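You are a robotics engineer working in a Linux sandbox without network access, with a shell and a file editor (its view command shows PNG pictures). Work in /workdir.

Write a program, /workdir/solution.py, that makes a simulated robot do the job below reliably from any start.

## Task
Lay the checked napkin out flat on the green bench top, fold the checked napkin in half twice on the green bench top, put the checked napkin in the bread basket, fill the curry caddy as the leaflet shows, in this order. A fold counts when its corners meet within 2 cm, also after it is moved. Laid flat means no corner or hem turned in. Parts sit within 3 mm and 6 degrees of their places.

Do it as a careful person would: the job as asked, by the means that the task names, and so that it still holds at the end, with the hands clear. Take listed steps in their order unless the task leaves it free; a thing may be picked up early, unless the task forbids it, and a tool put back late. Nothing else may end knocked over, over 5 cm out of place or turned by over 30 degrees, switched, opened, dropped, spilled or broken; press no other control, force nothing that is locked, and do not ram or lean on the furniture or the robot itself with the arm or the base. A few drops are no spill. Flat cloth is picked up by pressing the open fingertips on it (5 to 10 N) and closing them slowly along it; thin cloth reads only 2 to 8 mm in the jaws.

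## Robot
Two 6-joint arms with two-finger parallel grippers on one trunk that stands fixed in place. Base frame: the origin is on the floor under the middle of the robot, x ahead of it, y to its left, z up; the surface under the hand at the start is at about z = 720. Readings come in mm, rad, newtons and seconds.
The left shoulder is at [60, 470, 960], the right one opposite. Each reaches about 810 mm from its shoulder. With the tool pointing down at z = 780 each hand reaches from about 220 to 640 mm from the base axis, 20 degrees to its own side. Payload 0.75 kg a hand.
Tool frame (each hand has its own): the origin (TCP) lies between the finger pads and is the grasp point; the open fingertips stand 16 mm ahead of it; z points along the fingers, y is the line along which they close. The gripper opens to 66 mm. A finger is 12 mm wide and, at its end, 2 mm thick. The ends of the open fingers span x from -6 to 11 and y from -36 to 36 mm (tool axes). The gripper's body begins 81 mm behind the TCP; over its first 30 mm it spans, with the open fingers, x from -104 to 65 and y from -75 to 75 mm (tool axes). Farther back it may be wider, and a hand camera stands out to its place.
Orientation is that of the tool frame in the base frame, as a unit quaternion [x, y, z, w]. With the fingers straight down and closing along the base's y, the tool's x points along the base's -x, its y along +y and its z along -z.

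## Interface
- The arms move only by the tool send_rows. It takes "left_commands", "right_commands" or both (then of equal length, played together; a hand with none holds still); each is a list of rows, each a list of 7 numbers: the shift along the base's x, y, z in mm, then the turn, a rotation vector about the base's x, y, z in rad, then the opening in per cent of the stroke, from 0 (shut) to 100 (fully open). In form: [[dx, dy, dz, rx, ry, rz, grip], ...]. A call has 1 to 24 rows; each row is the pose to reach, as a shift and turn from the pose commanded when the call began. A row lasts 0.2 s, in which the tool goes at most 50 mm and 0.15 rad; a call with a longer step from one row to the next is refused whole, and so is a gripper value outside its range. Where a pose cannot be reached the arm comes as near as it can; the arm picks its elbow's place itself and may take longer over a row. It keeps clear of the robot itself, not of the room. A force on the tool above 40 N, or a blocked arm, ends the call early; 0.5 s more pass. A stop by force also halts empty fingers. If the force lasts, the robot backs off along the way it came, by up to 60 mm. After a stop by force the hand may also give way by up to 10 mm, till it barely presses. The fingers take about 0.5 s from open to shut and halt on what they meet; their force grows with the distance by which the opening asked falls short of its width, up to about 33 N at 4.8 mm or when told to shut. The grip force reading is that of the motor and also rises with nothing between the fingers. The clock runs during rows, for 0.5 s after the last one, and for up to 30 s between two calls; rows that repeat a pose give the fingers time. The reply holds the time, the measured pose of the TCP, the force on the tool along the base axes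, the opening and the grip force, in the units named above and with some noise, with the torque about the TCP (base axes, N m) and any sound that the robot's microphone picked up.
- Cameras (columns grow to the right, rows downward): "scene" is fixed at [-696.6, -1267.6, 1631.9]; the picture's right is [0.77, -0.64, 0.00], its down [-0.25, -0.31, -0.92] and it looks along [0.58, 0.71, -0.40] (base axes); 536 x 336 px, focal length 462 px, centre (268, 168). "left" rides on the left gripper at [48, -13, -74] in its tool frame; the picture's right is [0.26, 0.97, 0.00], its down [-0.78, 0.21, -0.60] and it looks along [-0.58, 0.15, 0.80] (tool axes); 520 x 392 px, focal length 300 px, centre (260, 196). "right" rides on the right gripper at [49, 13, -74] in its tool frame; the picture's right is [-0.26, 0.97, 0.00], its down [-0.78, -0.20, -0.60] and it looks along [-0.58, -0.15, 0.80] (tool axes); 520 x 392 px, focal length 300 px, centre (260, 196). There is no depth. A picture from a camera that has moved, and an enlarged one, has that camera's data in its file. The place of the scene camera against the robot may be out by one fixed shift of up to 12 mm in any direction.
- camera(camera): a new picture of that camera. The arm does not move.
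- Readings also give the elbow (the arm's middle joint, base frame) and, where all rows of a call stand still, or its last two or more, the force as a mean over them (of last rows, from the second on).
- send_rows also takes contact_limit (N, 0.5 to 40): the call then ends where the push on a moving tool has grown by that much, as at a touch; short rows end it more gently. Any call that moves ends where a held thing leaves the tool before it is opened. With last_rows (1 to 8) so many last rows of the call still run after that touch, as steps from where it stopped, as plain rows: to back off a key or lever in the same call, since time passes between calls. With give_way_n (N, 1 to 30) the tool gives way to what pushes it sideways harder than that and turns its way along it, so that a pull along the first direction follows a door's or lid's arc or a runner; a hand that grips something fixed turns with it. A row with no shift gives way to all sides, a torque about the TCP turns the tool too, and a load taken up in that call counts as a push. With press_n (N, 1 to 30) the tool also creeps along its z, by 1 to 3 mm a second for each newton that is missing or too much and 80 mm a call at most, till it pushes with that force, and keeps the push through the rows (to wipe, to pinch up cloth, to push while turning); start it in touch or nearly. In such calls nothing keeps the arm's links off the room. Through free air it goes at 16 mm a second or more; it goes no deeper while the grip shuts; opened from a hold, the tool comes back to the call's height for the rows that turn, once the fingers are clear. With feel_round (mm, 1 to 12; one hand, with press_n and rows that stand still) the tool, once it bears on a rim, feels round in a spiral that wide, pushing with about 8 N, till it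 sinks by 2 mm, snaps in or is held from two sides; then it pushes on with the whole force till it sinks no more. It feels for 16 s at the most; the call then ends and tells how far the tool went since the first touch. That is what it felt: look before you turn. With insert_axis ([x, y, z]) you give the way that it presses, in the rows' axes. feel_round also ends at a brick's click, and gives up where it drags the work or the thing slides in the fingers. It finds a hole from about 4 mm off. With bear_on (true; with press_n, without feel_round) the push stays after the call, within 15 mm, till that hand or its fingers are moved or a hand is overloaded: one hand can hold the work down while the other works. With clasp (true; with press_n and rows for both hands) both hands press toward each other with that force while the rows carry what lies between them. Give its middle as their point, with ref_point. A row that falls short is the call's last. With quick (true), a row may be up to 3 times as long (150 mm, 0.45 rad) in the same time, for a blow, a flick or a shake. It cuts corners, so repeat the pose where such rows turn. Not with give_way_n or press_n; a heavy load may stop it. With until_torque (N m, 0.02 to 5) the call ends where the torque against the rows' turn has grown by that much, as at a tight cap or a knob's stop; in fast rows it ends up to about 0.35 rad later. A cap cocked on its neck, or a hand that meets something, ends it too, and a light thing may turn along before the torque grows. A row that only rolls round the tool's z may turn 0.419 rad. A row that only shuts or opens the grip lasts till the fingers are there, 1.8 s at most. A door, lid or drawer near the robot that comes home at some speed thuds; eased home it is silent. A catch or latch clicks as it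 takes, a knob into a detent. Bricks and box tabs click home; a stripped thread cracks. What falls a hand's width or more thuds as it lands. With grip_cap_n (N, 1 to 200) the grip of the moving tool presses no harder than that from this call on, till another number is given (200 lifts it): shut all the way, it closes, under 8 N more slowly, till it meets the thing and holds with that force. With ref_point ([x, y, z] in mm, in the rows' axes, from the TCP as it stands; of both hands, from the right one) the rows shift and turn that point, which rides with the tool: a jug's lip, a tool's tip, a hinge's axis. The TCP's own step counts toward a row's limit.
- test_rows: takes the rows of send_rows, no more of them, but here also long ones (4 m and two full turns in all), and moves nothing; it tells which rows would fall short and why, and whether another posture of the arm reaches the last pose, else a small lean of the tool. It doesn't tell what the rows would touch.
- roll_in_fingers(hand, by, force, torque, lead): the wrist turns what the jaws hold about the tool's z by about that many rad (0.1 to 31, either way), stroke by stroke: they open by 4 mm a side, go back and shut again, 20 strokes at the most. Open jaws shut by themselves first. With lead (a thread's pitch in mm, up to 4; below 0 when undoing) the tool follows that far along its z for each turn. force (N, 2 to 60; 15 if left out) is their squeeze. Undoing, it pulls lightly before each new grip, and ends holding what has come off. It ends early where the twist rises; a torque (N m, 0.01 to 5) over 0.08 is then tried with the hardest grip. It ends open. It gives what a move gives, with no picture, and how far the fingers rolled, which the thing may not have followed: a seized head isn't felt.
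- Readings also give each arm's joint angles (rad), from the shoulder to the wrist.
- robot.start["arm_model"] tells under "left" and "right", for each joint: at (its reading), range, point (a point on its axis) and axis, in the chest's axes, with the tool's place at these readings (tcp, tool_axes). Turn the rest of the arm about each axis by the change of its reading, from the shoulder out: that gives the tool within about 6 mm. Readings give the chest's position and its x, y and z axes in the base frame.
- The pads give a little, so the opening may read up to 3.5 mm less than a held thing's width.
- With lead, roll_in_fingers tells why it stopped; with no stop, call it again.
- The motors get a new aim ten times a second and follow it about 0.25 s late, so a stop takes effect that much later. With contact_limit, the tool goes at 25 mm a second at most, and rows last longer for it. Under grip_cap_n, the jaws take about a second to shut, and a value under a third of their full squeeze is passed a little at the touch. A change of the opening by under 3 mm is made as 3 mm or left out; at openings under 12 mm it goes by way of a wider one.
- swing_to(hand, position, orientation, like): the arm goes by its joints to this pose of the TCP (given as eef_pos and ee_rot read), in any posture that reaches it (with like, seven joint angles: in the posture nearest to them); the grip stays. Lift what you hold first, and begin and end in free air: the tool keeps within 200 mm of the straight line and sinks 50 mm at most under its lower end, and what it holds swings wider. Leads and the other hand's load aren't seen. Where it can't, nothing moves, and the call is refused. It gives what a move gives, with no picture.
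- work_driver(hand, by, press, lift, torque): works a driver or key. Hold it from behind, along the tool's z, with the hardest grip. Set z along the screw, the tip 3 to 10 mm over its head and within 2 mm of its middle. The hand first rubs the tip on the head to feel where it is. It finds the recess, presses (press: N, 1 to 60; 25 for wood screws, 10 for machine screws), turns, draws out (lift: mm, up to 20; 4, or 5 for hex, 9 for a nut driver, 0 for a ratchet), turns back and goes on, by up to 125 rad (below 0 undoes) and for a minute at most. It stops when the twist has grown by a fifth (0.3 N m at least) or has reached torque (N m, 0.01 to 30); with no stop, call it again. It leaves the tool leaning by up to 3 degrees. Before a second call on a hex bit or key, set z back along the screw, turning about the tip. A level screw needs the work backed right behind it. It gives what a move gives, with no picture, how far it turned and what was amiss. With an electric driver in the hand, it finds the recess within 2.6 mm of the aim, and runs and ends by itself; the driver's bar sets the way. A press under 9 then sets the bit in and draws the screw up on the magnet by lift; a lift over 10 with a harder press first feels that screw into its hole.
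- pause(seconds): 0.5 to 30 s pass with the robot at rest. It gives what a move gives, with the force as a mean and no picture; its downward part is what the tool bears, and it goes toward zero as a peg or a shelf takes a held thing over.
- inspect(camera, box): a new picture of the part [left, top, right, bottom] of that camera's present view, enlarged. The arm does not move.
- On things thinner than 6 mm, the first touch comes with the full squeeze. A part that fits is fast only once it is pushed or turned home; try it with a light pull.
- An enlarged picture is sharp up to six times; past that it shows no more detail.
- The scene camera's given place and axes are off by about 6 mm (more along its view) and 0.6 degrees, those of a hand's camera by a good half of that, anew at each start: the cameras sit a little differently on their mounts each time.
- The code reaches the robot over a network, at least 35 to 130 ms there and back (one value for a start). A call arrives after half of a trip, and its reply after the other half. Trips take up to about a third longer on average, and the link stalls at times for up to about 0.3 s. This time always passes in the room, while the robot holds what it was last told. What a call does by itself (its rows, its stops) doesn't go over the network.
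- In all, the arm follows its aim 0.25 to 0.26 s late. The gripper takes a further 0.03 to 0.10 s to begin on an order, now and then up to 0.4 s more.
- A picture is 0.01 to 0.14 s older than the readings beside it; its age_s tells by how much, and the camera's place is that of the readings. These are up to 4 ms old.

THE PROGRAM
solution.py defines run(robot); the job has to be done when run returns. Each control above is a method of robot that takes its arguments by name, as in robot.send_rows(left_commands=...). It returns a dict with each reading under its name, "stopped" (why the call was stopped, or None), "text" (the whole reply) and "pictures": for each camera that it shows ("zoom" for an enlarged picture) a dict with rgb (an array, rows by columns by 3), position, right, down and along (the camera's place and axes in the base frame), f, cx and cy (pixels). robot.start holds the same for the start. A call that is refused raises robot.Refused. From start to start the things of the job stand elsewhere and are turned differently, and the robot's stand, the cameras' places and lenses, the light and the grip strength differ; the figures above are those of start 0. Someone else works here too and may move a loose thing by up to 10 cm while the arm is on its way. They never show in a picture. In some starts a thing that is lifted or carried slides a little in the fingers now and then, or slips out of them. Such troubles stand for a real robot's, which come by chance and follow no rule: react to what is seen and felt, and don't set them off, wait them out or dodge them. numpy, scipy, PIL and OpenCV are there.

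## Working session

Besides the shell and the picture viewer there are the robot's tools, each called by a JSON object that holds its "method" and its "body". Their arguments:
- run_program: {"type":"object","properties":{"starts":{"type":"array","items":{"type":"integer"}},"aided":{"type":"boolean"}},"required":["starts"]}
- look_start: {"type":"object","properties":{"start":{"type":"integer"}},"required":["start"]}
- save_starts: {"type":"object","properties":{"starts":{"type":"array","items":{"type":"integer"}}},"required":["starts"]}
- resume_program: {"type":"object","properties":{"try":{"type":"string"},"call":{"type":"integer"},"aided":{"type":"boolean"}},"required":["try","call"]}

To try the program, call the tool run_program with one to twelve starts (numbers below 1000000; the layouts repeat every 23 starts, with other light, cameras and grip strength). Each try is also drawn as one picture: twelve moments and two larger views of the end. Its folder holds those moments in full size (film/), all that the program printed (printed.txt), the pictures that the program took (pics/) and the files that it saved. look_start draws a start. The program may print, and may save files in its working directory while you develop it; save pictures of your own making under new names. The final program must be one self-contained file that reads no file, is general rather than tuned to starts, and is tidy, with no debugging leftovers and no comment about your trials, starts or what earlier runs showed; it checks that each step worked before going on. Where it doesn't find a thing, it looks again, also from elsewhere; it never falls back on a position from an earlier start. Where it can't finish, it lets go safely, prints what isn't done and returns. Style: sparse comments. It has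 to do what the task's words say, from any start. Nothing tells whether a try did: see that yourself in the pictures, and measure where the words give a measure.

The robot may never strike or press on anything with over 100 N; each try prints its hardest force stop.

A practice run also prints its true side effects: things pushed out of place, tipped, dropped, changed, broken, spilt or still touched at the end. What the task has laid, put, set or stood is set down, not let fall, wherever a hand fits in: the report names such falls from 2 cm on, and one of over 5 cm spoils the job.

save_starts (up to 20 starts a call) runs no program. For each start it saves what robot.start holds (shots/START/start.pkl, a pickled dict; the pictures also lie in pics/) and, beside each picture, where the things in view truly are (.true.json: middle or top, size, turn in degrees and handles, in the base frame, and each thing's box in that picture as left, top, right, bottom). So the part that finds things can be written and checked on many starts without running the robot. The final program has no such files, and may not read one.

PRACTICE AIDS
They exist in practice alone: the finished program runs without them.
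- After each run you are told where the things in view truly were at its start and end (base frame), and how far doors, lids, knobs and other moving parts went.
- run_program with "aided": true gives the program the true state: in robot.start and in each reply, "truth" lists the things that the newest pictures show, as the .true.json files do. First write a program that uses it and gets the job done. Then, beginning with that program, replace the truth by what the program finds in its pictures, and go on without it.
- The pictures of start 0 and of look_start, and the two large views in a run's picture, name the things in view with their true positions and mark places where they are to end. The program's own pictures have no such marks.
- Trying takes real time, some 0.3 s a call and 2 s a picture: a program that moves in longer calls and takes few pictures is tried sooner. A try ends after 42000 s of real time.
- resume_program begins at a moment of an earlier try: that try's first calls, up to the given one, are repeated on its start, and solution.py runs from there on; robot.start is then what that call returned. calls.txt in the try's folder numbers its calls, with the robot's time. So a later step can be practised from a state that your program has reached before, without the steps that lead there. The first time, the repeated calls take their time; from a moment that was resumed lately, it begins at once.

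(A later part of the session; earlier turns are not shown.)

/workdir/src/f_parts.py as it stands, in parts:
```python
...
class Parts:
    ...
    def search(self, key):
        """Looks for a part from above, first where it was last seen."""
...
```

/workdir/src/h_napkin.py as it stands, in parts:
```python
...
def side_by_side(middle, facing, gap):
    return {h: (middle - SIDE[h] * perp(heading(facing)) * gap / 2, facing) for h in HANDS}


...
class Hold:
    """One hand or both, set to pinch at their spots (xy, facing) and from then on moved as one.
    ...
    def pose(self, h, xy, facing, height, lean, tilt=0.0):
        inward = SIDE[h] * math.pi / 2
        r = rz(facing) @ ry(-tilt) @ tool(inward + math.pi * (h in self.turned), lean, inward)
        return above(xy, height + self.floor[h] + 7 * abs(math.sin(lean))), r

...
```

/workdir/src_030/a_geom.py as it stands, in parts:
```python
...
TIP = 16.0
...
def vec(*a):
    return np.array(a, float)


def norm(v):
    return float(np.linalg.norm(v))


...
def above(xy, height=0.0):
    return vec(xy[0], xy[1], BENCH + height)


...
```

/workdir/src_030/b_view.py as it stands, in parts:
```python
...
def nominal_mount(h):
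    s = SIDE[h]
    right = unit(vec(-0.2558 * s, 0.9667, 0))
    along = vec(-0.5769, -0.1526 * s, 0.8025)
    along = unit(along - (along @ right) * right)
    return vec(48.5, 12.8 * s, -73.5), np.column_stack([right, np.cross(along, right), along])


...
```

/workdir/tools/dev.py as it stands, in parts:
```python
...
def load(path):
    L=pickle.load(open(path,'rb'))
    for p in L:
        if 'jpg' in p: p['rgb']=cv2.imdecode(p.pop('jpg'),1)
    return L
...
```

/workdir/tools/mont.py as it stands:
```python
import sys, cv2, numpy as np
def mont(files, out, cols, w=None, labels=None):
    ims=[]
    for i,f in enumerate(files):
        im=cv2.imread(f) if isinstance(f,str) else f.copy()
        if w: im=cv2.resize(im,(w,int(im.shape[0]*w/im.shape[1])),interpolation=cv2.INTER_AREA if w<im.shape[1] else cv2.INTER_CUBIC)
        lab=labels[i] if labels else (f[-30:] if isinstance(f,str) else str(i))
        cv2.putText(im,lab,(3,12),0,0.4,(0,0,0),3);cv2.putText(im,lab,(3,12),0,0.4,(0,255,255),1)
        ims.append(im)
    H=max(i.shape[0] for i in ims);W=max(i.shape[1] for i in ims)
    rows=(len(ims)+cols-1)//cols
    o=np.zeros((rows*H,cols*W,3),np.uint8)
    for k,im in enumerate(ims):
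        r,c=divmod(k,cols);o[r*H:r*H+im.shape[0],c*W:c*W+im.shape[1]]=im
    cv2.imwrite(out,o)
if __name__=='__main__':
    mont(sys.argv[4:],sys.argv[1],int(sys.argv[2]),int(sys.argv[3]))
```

```bash
cd /workdir && sed -n 1,140p src/b_view.py
```

```text
# ---------------------------------------------------------------- calibration

def nominal_mount(h):
    s = SIDE[h]
    right = unit(vec(-0.2558 * s, 0.9667, 0))
    along = vec(-0.5769, -0.1526 * s, 0.8025)
    along = unit(along - (along @ right) * right)
    return vec(48.5, 12.8 * s, -73.5), np.column_stack([right, np.cross(along, right), along])


class Arm:
    """How one arm and its camera truly lie against the motors' readings."""
    # joint zeros, give under weight, camera shift, camera turn
    SPREAD = vec(.012, .012, .015, .04, .04, .05, .001, .0015, .015, .015, 2.5, 2.5, 2.5, .008, .008, .008)

    def __init__(self, h):
        self.h = h
        self.x = np.zeros(16)
        self.mount = nominal_mount(h)

    def true(self, q, load=None):
        load = weight_torques(self.h, q) if load is None else load
        c = chain(self.h, q + self.x[:6] + np.r_[0, self.x[6:10], 0] * load)
        return c[2], c[5]

    def lens(self):
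        return self.mount[0] + self.x[10:13], self.mount[1] @ rot(self.x[13:])

    def reading_for(self, tip, r):
        """The joint readings at which the fingertips truly stand at this pose."""
        q = joints_at(self.h, tip, r)
        return q - self.x[:6] - np.r_[0, self.x[6:10], 0] * weight_torques(self.h, q)


# ---------------------------------------------------------------- pictures

def sample(img, uv, outside=0.0):
    uv = np.asarray(uv, np.float32)
    flat = uv.reshape(-1, 1, 2) if uv.ndim != 3 else uv
    out = cv2.remap(img.astype(np.float32), flat, None, cv2.INTER_LINEAR, borderValue=(outside,) * 4)
    return out.reshape(uv.shape[:-1] + img.shape[2:])


class View:
    """A hand camera's picture, with its colours taken against the bench's."""

    def __init__(self, arm, pic, tint=None):
        self.arm = arm
        self.f, self.c = pic["f"], vec(pic["cx"], pic["cy"])
        r = np.column_stack([pic["right"], pic["down"], pic["along"]]) @ arm.mount[1].T
        self.q = ik(arm.h, np.asarray(pic["position"], float) - r @ arm.mount[0], r)
        self.load = weight_torques(arm.h, self.q)
        self.rgb = cv2.GaussianBlur(np.asarray(pic["rgb"], np.float32), (0, 0), 0.7)
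        log = np.log(self.rgb + 8)
        a, b = log[..., 0] - log[..., 1], log[..., 2] - log[..., 1]
        green = (a < -0.03) & (a > -0.35) & (b < -0.05) & (b > -0.35) & (self.rgb[..., 1] > 45)
        if tint is not None:
            green &= np.hypot(a - tint[0], b - tint[1]) < 0.09
        if green.sum() > 3000 or tint is None:
            tint = [float(np.median(v[green])) if green.any() else v0
                    for v, v0 in ((a, -0.15), (b, -0.18), (self.rgb[..., 1], 110.0))]
        self.tint = tint
        self.a, self.b = a - tint[0], b - tint[1]
        self.light = self.rgb[..., 1] / tint[2]
        dark = (self.rgb.max(2) < 0.6 * tint[2]) & (abs(self.a - 0.17) < 0.13) & (self.b > 0.02)
        dark = cv2.morphologyEx(dark.astype(np.uint8), cv2.MORPH_OPEN, np.ones((5, 5), np.uint8))
        count, label, stats, _ = cv2.connectedComponentsWithStats(dark)
        self.dark = ((stats[:, 4] > 1200) & (np.arange(count) > 0))[label]
        self.free = 1.0 - cv2.dilate(self.dark.astype(np.float32), np.ones((7, 7), np.uint8))
        self.place()

    def place(self):
        (p, r), (shift, turn) = self.arm.true(self.q, self.load), self.arm.lens()
        self.p, self.r = p + r @ shift, r @ turn

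    def project(self, points):
        c = (np.asarray(points, float) - self.p) @ self.r
        return np.where(c[..., 2:] > 5, c[..., :2] / np.maximum(c[..., 2:], 5) * self.f + self.c, -1e4)

    def rays(self, uv):
        n = (np.asarray(uv, float) - self.c) / self.f
        return np.concatenate([n, np.ones_like(n[..., :1])], -1) @ self.r.T

    def onto(self, uv, height=0.0):
        d = self.rays(uv)
        return (self.p + d * (BENCH + height - self.p[2]) / np.minimum(d[..., 2:], -0.02))[..., :2]

    def pixels(self, xy, height=0.0):
        xy = np.asarray(xy, float)
        return self.project(np.concatenate([xy, np.full_like(xy[..., :1], BENCH + height)], -1))

    def mask(self, kind):
        a, b = self.a, self.b
        if kind == "bench":
            return (np.hypot(a - 0.01, b) < 0.1) & ~self.dark
        if kind == "red":
            return (a > 0.6) & (b > -0.6)
        if kind == "yellow":
            return (b < -0.48) & (a > 0.22) & (a < 0.65)
        if kind == "green":
            return (a < -0.1) | ((b < -0.18) & (a < 0.16))
        if kind == "wood":
            return (abs(a - 0.42) < 0.16) & (b < -0.12) & (b > -0.55)
        if kind == "grey":
            return (abs(a - 0.2) < 0.12) & (b > 0.0) & ~self.dark
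        return (a > 0.15) & (b > -0.07) & ~self.dark

    def vivid(self, colour):
        """How bright and pure a part's colour is, with the bench near zero."""
        red, green, blue = np.moveaxis(self.rgb * np.exp([-self.tint[0], 0, -self.tint[1]]) / self.tint[2], 2, 0)
        return {"red": red - green, "yellow": green - blue, "green": green - red}[colour]


# ---------------------------------------------------------------- pots, lids and rings

COLOURS = ("yellow", "red", "green")
# radius and height of the circle that is measured
ROUND = {"lid": (25.0, 8.5), "ring": (26.8, 24.0), "pot": (22.3, 42.0)}
SEATED = {"ring": 24.0, "pot": 54.0, "lid": 56.5}
TURN = np.array([heading(a) for a in np.linspace(0, 2 * math.pi, 48, endpoint=False)])


def fit_circle(points, centre, radius, slack=1.0):
    x = np.r_[centre, radius]
    for _ in range(8):
        d = points - x[:2]
        dist = np.linalg.norm(d, axis=1)
        miss = dist - x[2]
        w = 1 / (1 + (miss / slack) ** 2)
        jac = np.c_[d / dist[:, None], np.ones(len(d))]
        hold = np.diag([1e-3, 1e-3, 0.3])
        x += np.linalg.solve(jac.T @ (jac * w[:, None]) + hold, jac.T @ (w * miss) + hold @ vec(0, 0, radius - x[2]))
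    return x[:2], x[2], abs(np.linalg.norm(points - x[:2], axis=1) - x[2])


def fit_round(view, kind, colour, xy, height=None, reach=7.0):
    """Centre, radius and share of the outline found, for a rim or a lid near xy."""
    radius = ROUND[kind][0]
```

```bash
cd /workdir && cat > /tmp/f.py <<'E'
import sys; sys.path.insert(0,'/workdir/tools')
from dev import *
def px(h,tip,r,X):
    shift,turn=nominal_mount(h); p=tip-TIP*r[:,2]+r@shift; c=(r@turn).T@(X-p); return (260+300*c[0]/c[2],196+300*c[1]/c[2])
for gap in (244,270,284):
  H=Hold(None,side_by_side(vec(450,20),0.,gap))
  for d,z in ((213,100),(170,100),(135,72),(100,35),(62,6)):
    o=[]
    for tilt in (0,-.3,-.6):
      for lean in (0,-.15):
        h='left'; tip,r=H.pose(h,vec(450,20+gap/2),0,z,lean,tilt)
        o.append('t%.1f l%.2f (%d,%d)'%(tilt,lean,*px(h,tip,r,above((450-d,185),2))))
    print(gap,d,z,*o)
E
python3 /tmp/f.py
```

```text
244 213 100 t0.0 l0.00 (-215,-166) t0.0 l-0.15 (-175,-112) t-0.3 l0.00 (-8,-103) t-0.3 l-0.15 (7,-51) t-0.6 l0.00 (116,-64) t-0.6 l-0.15 (120,-15)
244 170 100 t0.0 l0.00 (-94,-127) t0.0 l-0.15 (-68,-79) t-0.3 l0.00 (54,-82) t-0.3 l-0.15 (64,-35) t-0.6 l0.00 (156,-50) t-0.6 l-0.15 (157,-5)
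244 135 72 t0.0 l0.00 (-58,-113) t0.0 l-0.15 (-35,-72) t-0.3 l0.00 (67,-75) t-0.3 l-0.15 (77,-34) t-0.6 l0.00 (158,-48) t-0.6 l-0.15 (160,-6)
244 100 35 t0.0 l0.00 (-31,-99) t0.0 l-0.15 (-9,-71) t-0.3 l0.00 (68,-71) t-0.3 l-0.15 (80,-38) t-0.6 l0.00 (146,-48) t-0.6 l-0.15 (150,-14)
244 62 6 t0.0 l0.00 (52,-65) t0.0 l-0.15 (68,-56) t-0.3 l0.00 (102,-54) t-0.3 l-0.15 (113,-36) t-0.6 l0.00 (151,-41) t-0.6 l-0.15 (157,-19)
270 213 100 t0.0 l0.00 (-195,-122) t0.0 l-0.15 (-164,-76) t-0.3 l0.00 (-3,-74) t-0.3 l-0.15 (9,-27) t-0.6 l0.00 (116,-42) t-0.6 l-0.15 (119,3)
270 170 100 t0.0 l0.00 (-82,-87) t0.0 l-0.15 (-62,-46) t-0.3 l0.00 (57,-54) t-0.3 l-0.15 (65,-11) t-0.6 l0.00 (155,-28) t-0.6 l-0.15 (155,14)
270 135 72 t0.0 l0.00 (-47,-68) t0.0 l-0.15 (-29,-35) t-0.3 l0.00 (70,-43) t-0.3 l-0.15 (78,-5) t-0.6 l0.00 (157,-21) t-0.6 l-0.15 (158,16)
270 100 35 t0.0 l0.00 (-19,-44) t0.0 l-0.15 (-3,-24) t-0.3 l0.00 (72,-29) t-0.3 l-0.15 (80,-2) t-0.6 l0.00 (145,-14) t-0.6 l-0.15 (148,15)
270 62 6 t0.0 l0.00 (59,-1) t0.0 l-0.15 (70,1) t-0.3 l0.00 (104,-1) t-0.3 l-0.15 (112,10) t-0.6 l0.00 (149,2) t-0.6 l-0.15 (154,20)
284 213 100 t0.0 l0.00 (-185,-100) t0.0 l-0.15 (-158,-57) t-0.3 l0.00 (0,-60) t-0.3 l-0.15 (11,-15) t-0.6 l0.00 (116,-31) t-0.6 l-0.15 (119,12)
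284 170 100 t0.0 l0.00 (-76,-68) t0.0 l-0.15 (-59,-29) t-0.3 l0.00 (58,-39) t-0.3 l-0.15 (65,1) t-0.6 l0.00 (154,-16) t-0.6 l-0.15 (154,24)
284 135 72 t0.0 l0.00 (-41,-46) t0.0 l-0.15 (-26,-16) t-0.3 l0.00 (71,-26) t-0.3 l-0.15 (78,8) t-0.6 l0.00 (156,-7) t-0.6 l-0.15 (157,28)
284 100 35 t0.0 l0.00 (-13,-18) t0.0 l-0.15 (0,0) t-0.3 l0.00 (74,-9) t-0.3 l-0.15 (81,15) t-0.6 l0.00 (145,2) t-0.6 l-0.15 (147,30)
284 62 6 t0.0 l0.00 (62,27) t0.0 l-0.15 (71,29) t-0.3 l0.00 (105,23) t-0.3 l-0.15 (111,33) t-0.6 l0.00 (148,24) t-0.6 l-0.15 (152,40)
```

```bash
cd /workdir && W=150 N=12 python3 tools/ov.py 031 0,1,2,4,5,9,10,13
```

```text
(no output)
```

View /workdir/view/a.png

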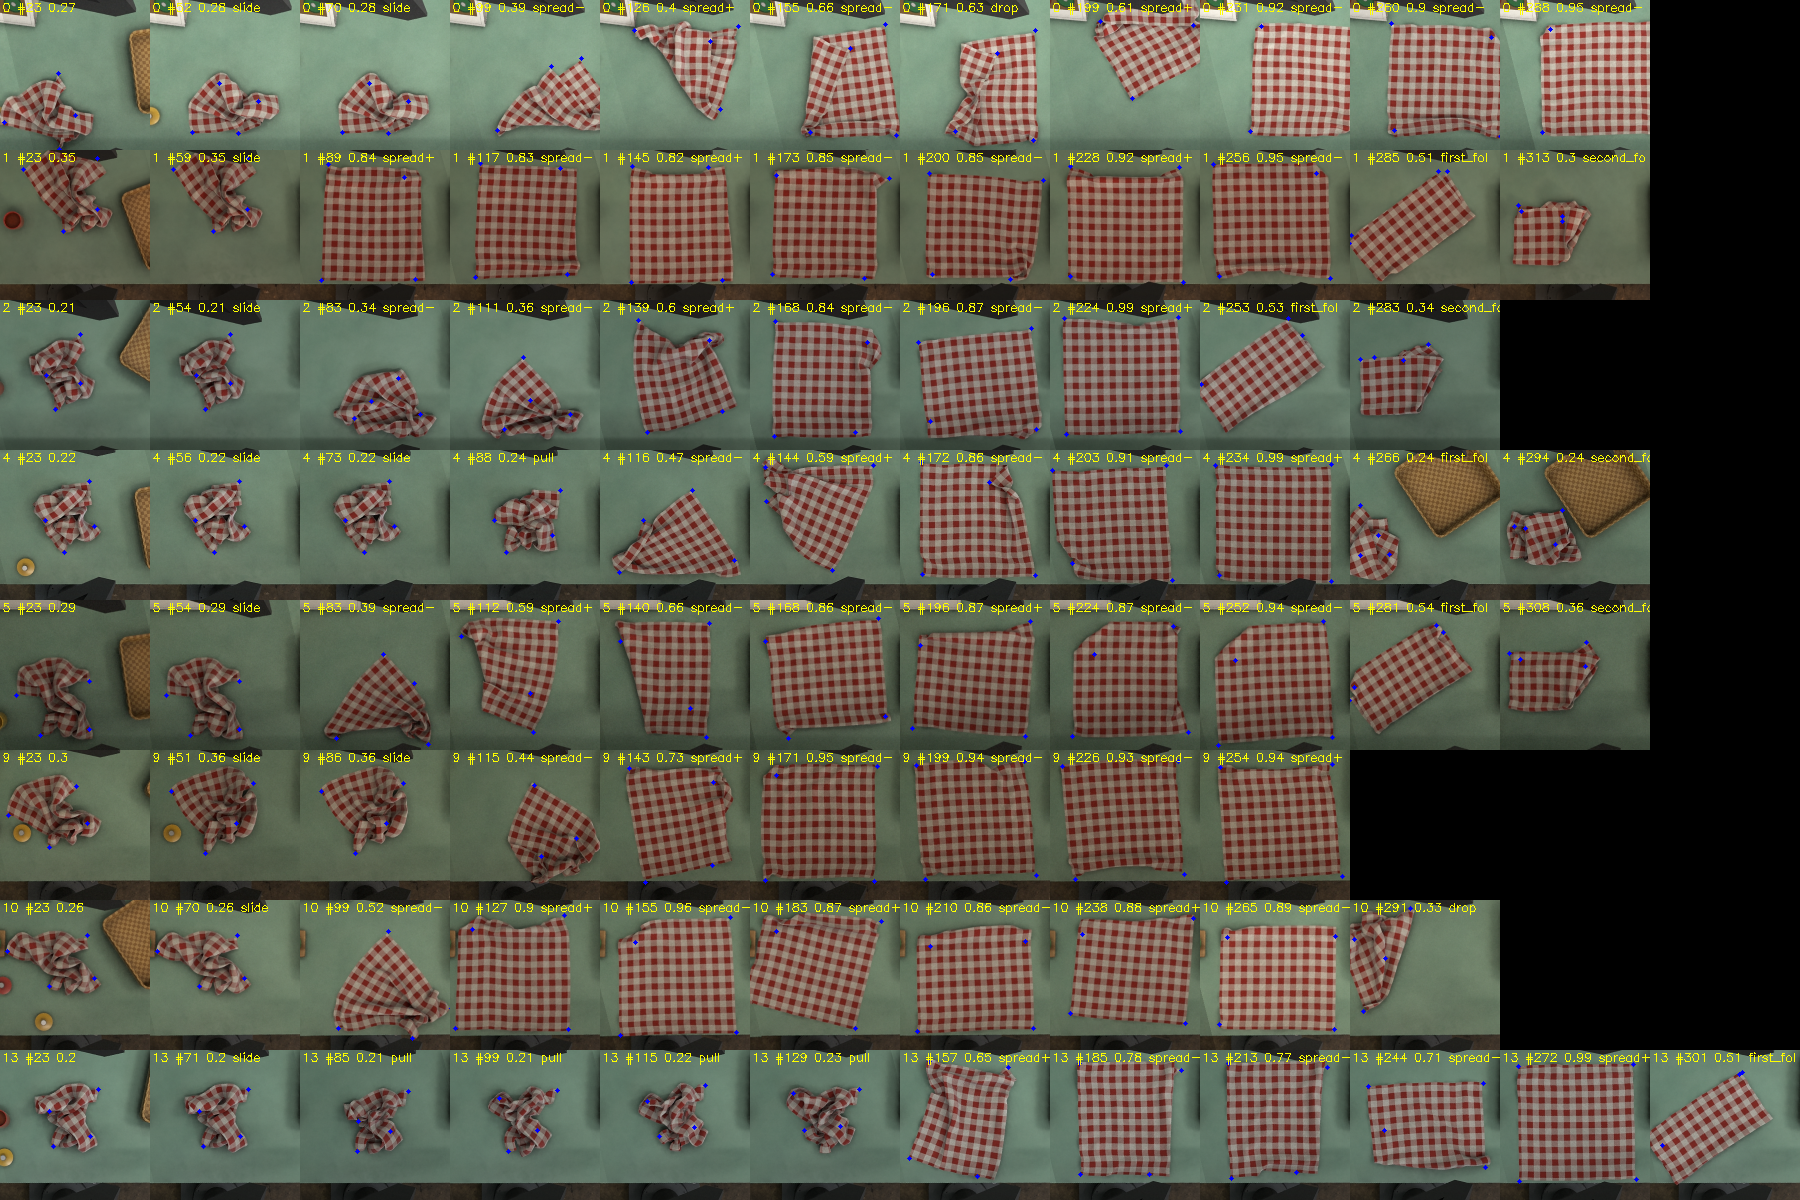

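```bash
cd /workdir && cat > /tmp/f.py <<'E'
import re,glob,ast,numpy as np
rows=[]
for f in sorted(glob.glob('/workdir/runs/031_start*/log.txt')):
    s=f.split('start')[1].split('/')[0]; cur={}; prev=0
    for l in open(f):
        m=re.match(r'NAP (\w+) #(\d+) (\[\[.*\]\]) ([\d.]+) top ([\d.]+)',l)
        if m:
            C=np.array(ast.literal_eval(m[3])); 
            if m[1]=='look':
                if 'way' in cur and 'flung' in cur and 'hang' in cur and prev>.55: rows.append((cur['way'],s,m[2],prev,float(m[4]),cur,C))
                cur={}; prev=float(m[4])
            else: cur[m[1]]=C
        m=re.match(r'\s+flung l \[(.*?)\] F.*?o([\d.]+) r \[(.*?)\] F.*o([\d.]+)',l)
        if m: cur['L']=np.array(m[1].split(),float); cur['R']=np.array(m[3].split(),float); cur['o']=(m[2],m[4])
        m=re.search(r'VARIANT.*way (\S+)',l)
        if m: cur['way']=float(m[1])
        if 'out of reach' in l: cur['oor']=cur.get('oor','')+re.search(r't=\S+ (\S+)',l)[1][-6:]+' '
for way,s,n,prev,now,c,C in sorted(rows,key=lambda r:r[0]):
    o=np.argsort(-c['hang'][:,2]); top=sorted(o[:2],key=lambda i:-c['hang'][i,1]); low=sorted(o[2:],key=lambda i:-c['hang'][i,1])
    H=[c['L'],c['R']]
    print('%+d s%-2s #%s %.2f->%.2f'%(way,s,n,prev,now),'gap %3d'%np.linalg.norm(H[0]-H[1]),'o',*c['o'],'hangz',*[c['hang'][i,2] for i in low],'| flung trail',*['(%d,%d,%d)'%(*((c['flung'][i]-H[k])[:2]),c['flung'][i,2]) for k,i in enumerate(low)],'| end len',*[int(np.linalg.norm(C[a]-C[b])) for a,b in ((top[0],low[0]),(top[1],low[1]),top,low)],c.get('oor',''))
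E
python3 /tmp/f.py
```

```text
-1 s0  #231 0.61->0.92 gap 227 o 2.2 1.9 hangz 84 95 | flung trail (222,-15,1) (222,-99,1) | end len 302 265 300 315 
-1 s0  #260 0.92->0.90 gap 257 o 1.9 2.2 hangz 73 86 | flung trail (198,39,1) (211,17,1) | end len 308 285 302 289 spread 
-1 s0  #288 0.90->0.95 gap 279 o 1.9 1.9 hangz 97 73 | flung trail (205,-3,1) (247,-22,7) | end len 297 310 315 305 spread 
-1 s1  #117 0.84->0.83 gap 251 o 2.2 2.6 hangz 67 62 | flung trail (189,2,1) (223,29,1) | end len 327 302 265 231 
-1 s1  #173 0.82->0.85 gap 260 o 2.2 7.7 hangz 65 67 | flung trail (204,23,1) (188,-39,1) | end len 286 295 264 325 
-1 s1  #200 0.85->0.85 gap 231 o 2.2 1.8 hangz 101 108 | flung trail (198,24,2) (187,-64,1) | end len 290 299 224 326 
-1 s1  #256 0.92->0.95 gap 266 o 2.0 1.5 hangz 85 67 | flung trail (228,44,5) (203,19,1) | end len 323 303 316 298 
-1 s10 #155 0.90->0.96 gap 293 o 1.9 1.9 hangz 84 57 | flung trail (123,-31,1) (248,-2,1) | end len 268 331 332 282 
-1 s10 #210 0.87->0.86 gap 286 o 1.9 1.9 hangz 86 59 | flung trail (147,-9,1) (162,4,1) | end len 248 248 331 273 
-1 s10 #265 0.88->0.89 gap 292 o 2.5 1.9 hangz 76 51 | flung trail (168,4,1) (193,-9,2) | end len 250 268 331 309 
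-1 s10 #291 0.89->0.33 gap 325 o 2.1 0.8 hangz 3 62 | flung trail (95,-37,1) (208,250,1) | end len 102 326 207 161 
-1 s13 #185 0.65->0.78 gap 218 o 2.0 2.6 hangz 68 59 | flung trail (232,16,4) (217,-55,1) | end len 320 309 198 292 
-1 s13 #216 0.78->0.77 gap 206 o 2.0 2.5 hangz 75 64 | flung trail (229,30,3) (214,-52,1) | end len 331 313 188 282 
-1 s13 #244 0.77->0.71 gap 252 o 9.6 2.0 hangz 133 119 | flung trail (175,30,1) (188,-46,6) | end len 134 240 306 330 spread 
-1 s2  #168 0.60->0.84 gap 237 o 2.1 10.2 hangz 73 90 | flung trail (237,35,11) (195,5,1) | end len 329 258 234 269 
-1 s2  #196 0.84->0.87 gap 242 o 2.4 2.1 hangz 120 87 | flung trail (181,39,1) (215,-43,7) | end len 228 288 304 326 
-1 s3  #160 0.76->0.92 gap 289 o 2.3 1.9 hangz 87 74 | flung trail (208,-14,1) (219,-35,1) | end len 295 321 315 312 
-1 s4  #175 0.59->0.86 gap 238 o 1.8 1.8 hangz 70 70 | flung trail (246,22,1) (197,81,49) | end len 321 299 324 204 spread 
-1 s4  #206 0.86->0.91 gap 221 o 1.8 1.8 hangz 86 66 | flung trail (261,65,1) (234,-30,1) | end len 273 329 290 326 
-1 s5  #140 0.59->0.66 gap 120 o 2.8 2.2 hangz 53 88 | flung trail (142,87,1) (238,-43,1) | end len 277 327 95 261 
-1 s5  #168 0.66->0.86 gap 281 o 2.0 2.2 hangz 67 61 | flung trail (131,2,1) (247,-18,2) | end len 285 279 286 328 spread 
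-1 s5  #224 0.87->0.87 gap 245 o 2.0 2.0 hangz 75 79 | flung trail (130,-19,1) (223,-15,15) | end len 243 305 332 239 
-1 s5  #252 0.87->0.94 gap 255 o 1.7 2.0 hangz 72 62 | flung trail (107,-4,1) (241,-17,1) | end len 249 330 326 274 
-1 s6  #145 0.82->0.89 gap 293 o 2.0 1.9 hangz 77 70 | flung trail (216,5,1) (224,-10,1) | end len 316 304 309 313 
-1 s7  #199 0.92->1.00 gap 285 o 10.0 9.2 hangz 63 79 | flung trail (239,28,6) (226,4,1) | end len 336 316 333 316 
-1 s9  #171 0.73->0.95 gap 254 o 1.9 9.1 hangz 80 72 | flung trail (206,6,1) (230,-23,1) | end len 302 330 312 291 
-1 s9  #199 0.95->0.94 gap 260 o 1.9 1.6 hangz 69 81 | flung trail (224,35,3) (231,-12,1) | end len 327 329 318 310 spread 
-1 s9  #226 0.94->0.93 gap 293 o 1.8 1.8 hangz 67 59 | flung trail (205,23,4) (220,-11,1) | end len 326 325 312 333 
+1 s0  #202 0.63->0.61 gap 282 o 2.8 1.6 hangz 158 270 | flung trail (-147,-74,5) (28,-30,2) | end len 238 38 265 278 spread 
+1 s1  #145 0.83->0.82 gap 236 o 2.0 2.9 hangz 65 63 | flung trail (-183,10,-64) (-175,-13,-72) | end len 333 326 218 262 spread 
+1 s1  #228 0.85->0.92 gap 290 o 9.9 2.0 hangz 79 63 | flung trail (-176,0,-56) (-176,-24,-61) | end len 316 330 310 323 
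+1 s10 #183 0.96->0.87 gap 245 o 1.6 2.2 hangz 85 73 | flung trail (-167,68,-64) (-184,-4,-79) | end len 216 315 300 332 
+1 s10 #238 0.86->0.88 gap 250 o 1.9 1.8 hangz 98 103 | flung trail (-171,19,-32) (-179,-58,-30) | end len 230 301 319 330 
+1 s13 #272 0.71->0.99 gap 291 o 9.8 2.0 hangz 64 63 | flung trail (-164,18,-61) (-152,-16,-71) | end len 328 331 330 333 
+1 s2  #224 0.87->0.99 gap 289 o 1.8 2.1 hangz 53 78 | flung trail (-229,9,-35) (-240,-24,-7) | end len 334 329 326 326 
+1 s3  #188 0.92->0.98 gap 274 o 1.9 1.9 hangz 73 48 | flung trail (-226,51,-2) (-234,-1,-28) | end len 321 334 320 330 
+1 s4  #237 0.91->0.99 gap 317 o 2.1 10.8 hangz 71 73 | flung trail (-195,-10,-55) (-177,-15,-51) | end len 315 336 332 321 
+1 s5  #196 0.86->0.87 gap 279 o 2.2 2.0 hangz 87 71 | flung trail (-225,23,2) (-208,-12,1) | end len 238 329 322 322 
+1 s6  #173 0.89->1.00 gap 278 o 1.9 1.7 hangz 87 53 | flung trail (-236,43,-24) (-238,-7,-38) | end len 327 337 334 334 
+1 s7  #169 0.89->0.92 gap 272 o 10.3 1.9 hangz 75 73 | flung trail (-240,-16,-17) (-203,-65,1) | end len 330 289 305 328 
+1 s8  #126 0.77->0.99 gap 283 o 10.8 1.8 hangz 62 56 | flung trail (-156,19,-66) (-169,-25,-80) | end len 334 333 325 335 
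+1 s9  #254 0.93->0.94 gap 297 o 9.9 1.9 hangz 69 84 | flung trail (-153,-14,-54) (-190,-43,-47) | end len 331 323 320 332 
```

```bash
cd /workdir && cat tools/chain.py tools/optfling.py; python3 - <<'E'
import pickle,glob,collections,numpy as np
for s in (1,3,9):
    T=pickle.load(open(f'/workdir/runs/031_start{s}/times.pkl','rb'))
    i=[k for k,t in enumerate(T) if t[1]=='pause']
    print([round(T[k+1][3],2) for k in i])
k=i[2]
for t in T[k-14:k+16]: print(t[0],t[1],t[2],round(t[3],2),round(t[4]))
E
```

```text
# 2D chain: x = outward (trailing) direction. rows: (B,R,2) incl. start pose
import numpy as np
def sim(rows,L,n,lag,c=1.45,mu=.3,T=None,dt=.0005,record=False):
    B,R,_=rows.shape; l=(L/n)[None]; T=T or (R-1)*.2+.55
    X=np.repeat(rows[None,:,0,0],n+1,0).astype(float); Z=rows[None,:,0,1]-l*np.arange(n+1)[:,None]; U=np.zeros_like(X); W=np.zeros_like(X)
    f1=rows[:,0].astype(float).copy(); f2=f1.copy(); first=np.full(B,np.nan); first2=first.copy(); worst=np.full(B,9.); tt=first.copy(); rec=[]; far=np.full(B,-1e9)
    w=np.ones((n+1,1)); w[0]=0; w[-1]=2
    for k in range(int(T/dt)):
        t=k*dt/.2; i=min(int(t),R-2); s=min(t-i,1); cmd=rows[:,i]*(1-s)+rows[:,i+1]*s
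        f1+=(cmd-f1)*(dt/lag)[:,None]; f2+=(f1-f2)*(dt/lag)[:,None]
        U*=1-c*dt; W=W*(1-c*dt)-9810*dt; x=X+U*dt; z=Z+W*dt; x[0]=f2[:,0]; z[0]=f2[:,1]
        for o in (0,1):
            a,b=slice(o,n,2),slice(o+1,n+1,2); dx=x[b]-x[a]; dz=z[b]-z[a]; d=np.sqrt(dx*dx+dz*dz); e=(d-l)/d/(w[a]+w[b]); dx*=e; dz*=e
            x[a]+=dx*w[a]; z[a]+=dz*w[a]; x[b]-=dx*w[b]; z[b]-=dz*w[b]
        pen=np.maximum(-z,0); z+=pen; x-=np.clip(x-X,-mu*pen,mu*pen)
        U=(x-X)/dt; W=(z-Z)/dt; X,Z=x,z
        if k%4==0:
            ang=np.arctan2(X[-1]-X[-2],Z[-2]-Z[-1]); hit=np.isnan(first)&(Z.min(0)<.01); first[hit]=ang[hit]; first2[hit]=np.arctan2(X[-1]-X[-4],Z[-4]-Z[-1])[hit]; tt[hit]=k*dt; far=np.maximum(far,X.max(0)); dx=X[-1]-X[0]; worst=np.where(np.isnan(first),worst,np.minimum(worst,(dx+Z[0]-L)-.22*np.minimum(dx,Z[0])))
        if record and k%int(.05/dt)==0: rec.append((X.copy(),Z.copy()))
    back=np.maximum(X[:-1]-X[1:],0).sum(0)
    return dict(first=first,first3=first2,t=tt,tip=X[-1],hand=f2,back=back,worst=worst,far=far,rec=rec,slack=L-(np.hypot(X[-1]-X[0],Z[0])))
def draw(r,j,path,x0=150):
    import cv2
    im=np.full((400,700,3),255,np.uint8); cv2.line(im,(0,380),(700,380),(0,128,0))
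    for k,(X,Z) in enumerate(r['rec']):
        col=tuple(int(v) for v in cv2.applyColorMap(np.uint8([[k*255//len(r['rec'])]]),cv2.COLORMAP_JET)[0,0])
        cv2.polylines(im,[np.c_[X[:,j]-x0,380-Z[:,j]].astype(np.int32)],False,col,1,cv2.LINE_AA)
    return im
import sys,time,itertools; sys.path.insert(0,'/workdir/tools')
from chain import *
import cv2
np.set_printoptions(precision=2,suppress=True,linewidth=200)
def evaluate(C,Ls,n,record=False):
    V=np.array(list(itertools.product(Ls,(.06,.08,.105)))); B=len(C)
    r=sim(np.repeat(C,len(V),0),np.tile(V[:,0],B),n,np.tile(V[:,1],B),record=record)
    g=lambda k:np.nan_to_num(r[k],nan=-1).reshape(B,-1)
    f,f3=g('first'),g('first3')
    s=np.minimum(np.minimum(f,f3),1.0)-np.maximum(f-1.7,0)-g('back')/15+np.minimum(g('worst'),0)/25
    return s.min(1)+.3*s.mean(1),r
def optimise(init,Ls,n,xmax,zmax,vmax,gens=14,B=70):
    rng=np.random.default_rng(1); m=np.array(init,float); sd=np.full(m.shape,22.); sd[-1]=0
    for g in range(gens):
        C=m+sd*rng.normal(size=(B,*m.shape)); C[0]=m; C[...,0]=np.clip(C[...,0],init[-1][0]-130,xmax); C[...,1]=np.minimum(C[...,1],zmax)
        s,r=evaluate(C,Ls,n); step=np.linalg.norm(np.diff(C,axis=1),axis=2)
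        s-=np.maximum(step-vmax,0).sum(1)/30+np.maximum(Ls[-1]+25-C[:,0,1],0)/10+(np.diff(C[:,-4:,0],axis=1).clip(0)).sum(1)/30
        top=C[np.argsort(-s)[:10]]; m=top.mean(0); sd=.6*sd+.4*top.std(0)*1.15
    m=m.round(); s,r=evaluate(m[None],Ls,n,True); print(m.astype(int).tolist(),s); [print(k,r[k]) for k in ('first','first3','worst','far')]
    return np.hstack([draw(r,j,None,250)[:,:470] for j in (1,7)])
if __name__=='__main__':
    a=optimise([(330,338),(433,335),(560,340),(555,305),(505,200),(455,110),(422,62)],(238,268,292),13,565,350,140,24)
    b=optimise([(440,195),(370,195),(470,200),(485,175),(430,100),(395,60),(370,42)],(125,145,160),7,485,215,120,24,120)
    c=optimise([(350,200),(470,204),(485,170),(430,95),(395,60),(370,42)],(125,145,160),7,485,215,135,24,120)
    cv2.imwrite('/workdir/view/a.png',np.hstack([a,b[:,470:],c[:,470:]]))
[1.9, 2.0, 2.3, 1.8, 1.8, 2.1, 1.8, 1.5, 1.7]
[2.0, 2.2, 2.0, 1.9, 1.4, 1.6]
[1.9, 2.1, 1.9, 1.8, 2.0, 1.9]
143 inspect look 0.0 2
144 send_rows spread.pinch 3.3 11
145 send_rows spread.pinch 2.5 10
146 send_rows spread.pinch 1.2 4
147 send_rows spread.pinch 1.2 6
148 send_rows pinch.press 1.8 17
149 send_rows spread.pinch 3.1 45
150 send_rows spread.pinch 1.4 23
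151 camera spread.pinch 0.0 3
152 camera spread.pinch 0.0 3
153 send_rows spread 3.8 50
154 send_rows spread.stretch 0.8 11
155 inspect spread.stretch 0.0 4
156 send_rows spread 1.3 15
157 pause spread 2.1 25
158 send_rows spread 1.9 23
159 camera spread 0.0 2
160 camera spread 0.0 2
161 send_rows spread 2.7 32
162 camera spread 0.0 2
163 camera spread 0.0 2
164 send_rows spread.press 2.0 26
165 send_rows spread 1.8 20
166 send_rows spread 1.4 12
167 send_rows look 1.0 4
168 send_rows look 2.7 9
169 send_rows look 1.6 6
170 camera look 0.0 1
171 inspect look 0.0 2
172 send_rows spread.pinch 3.0 6
```

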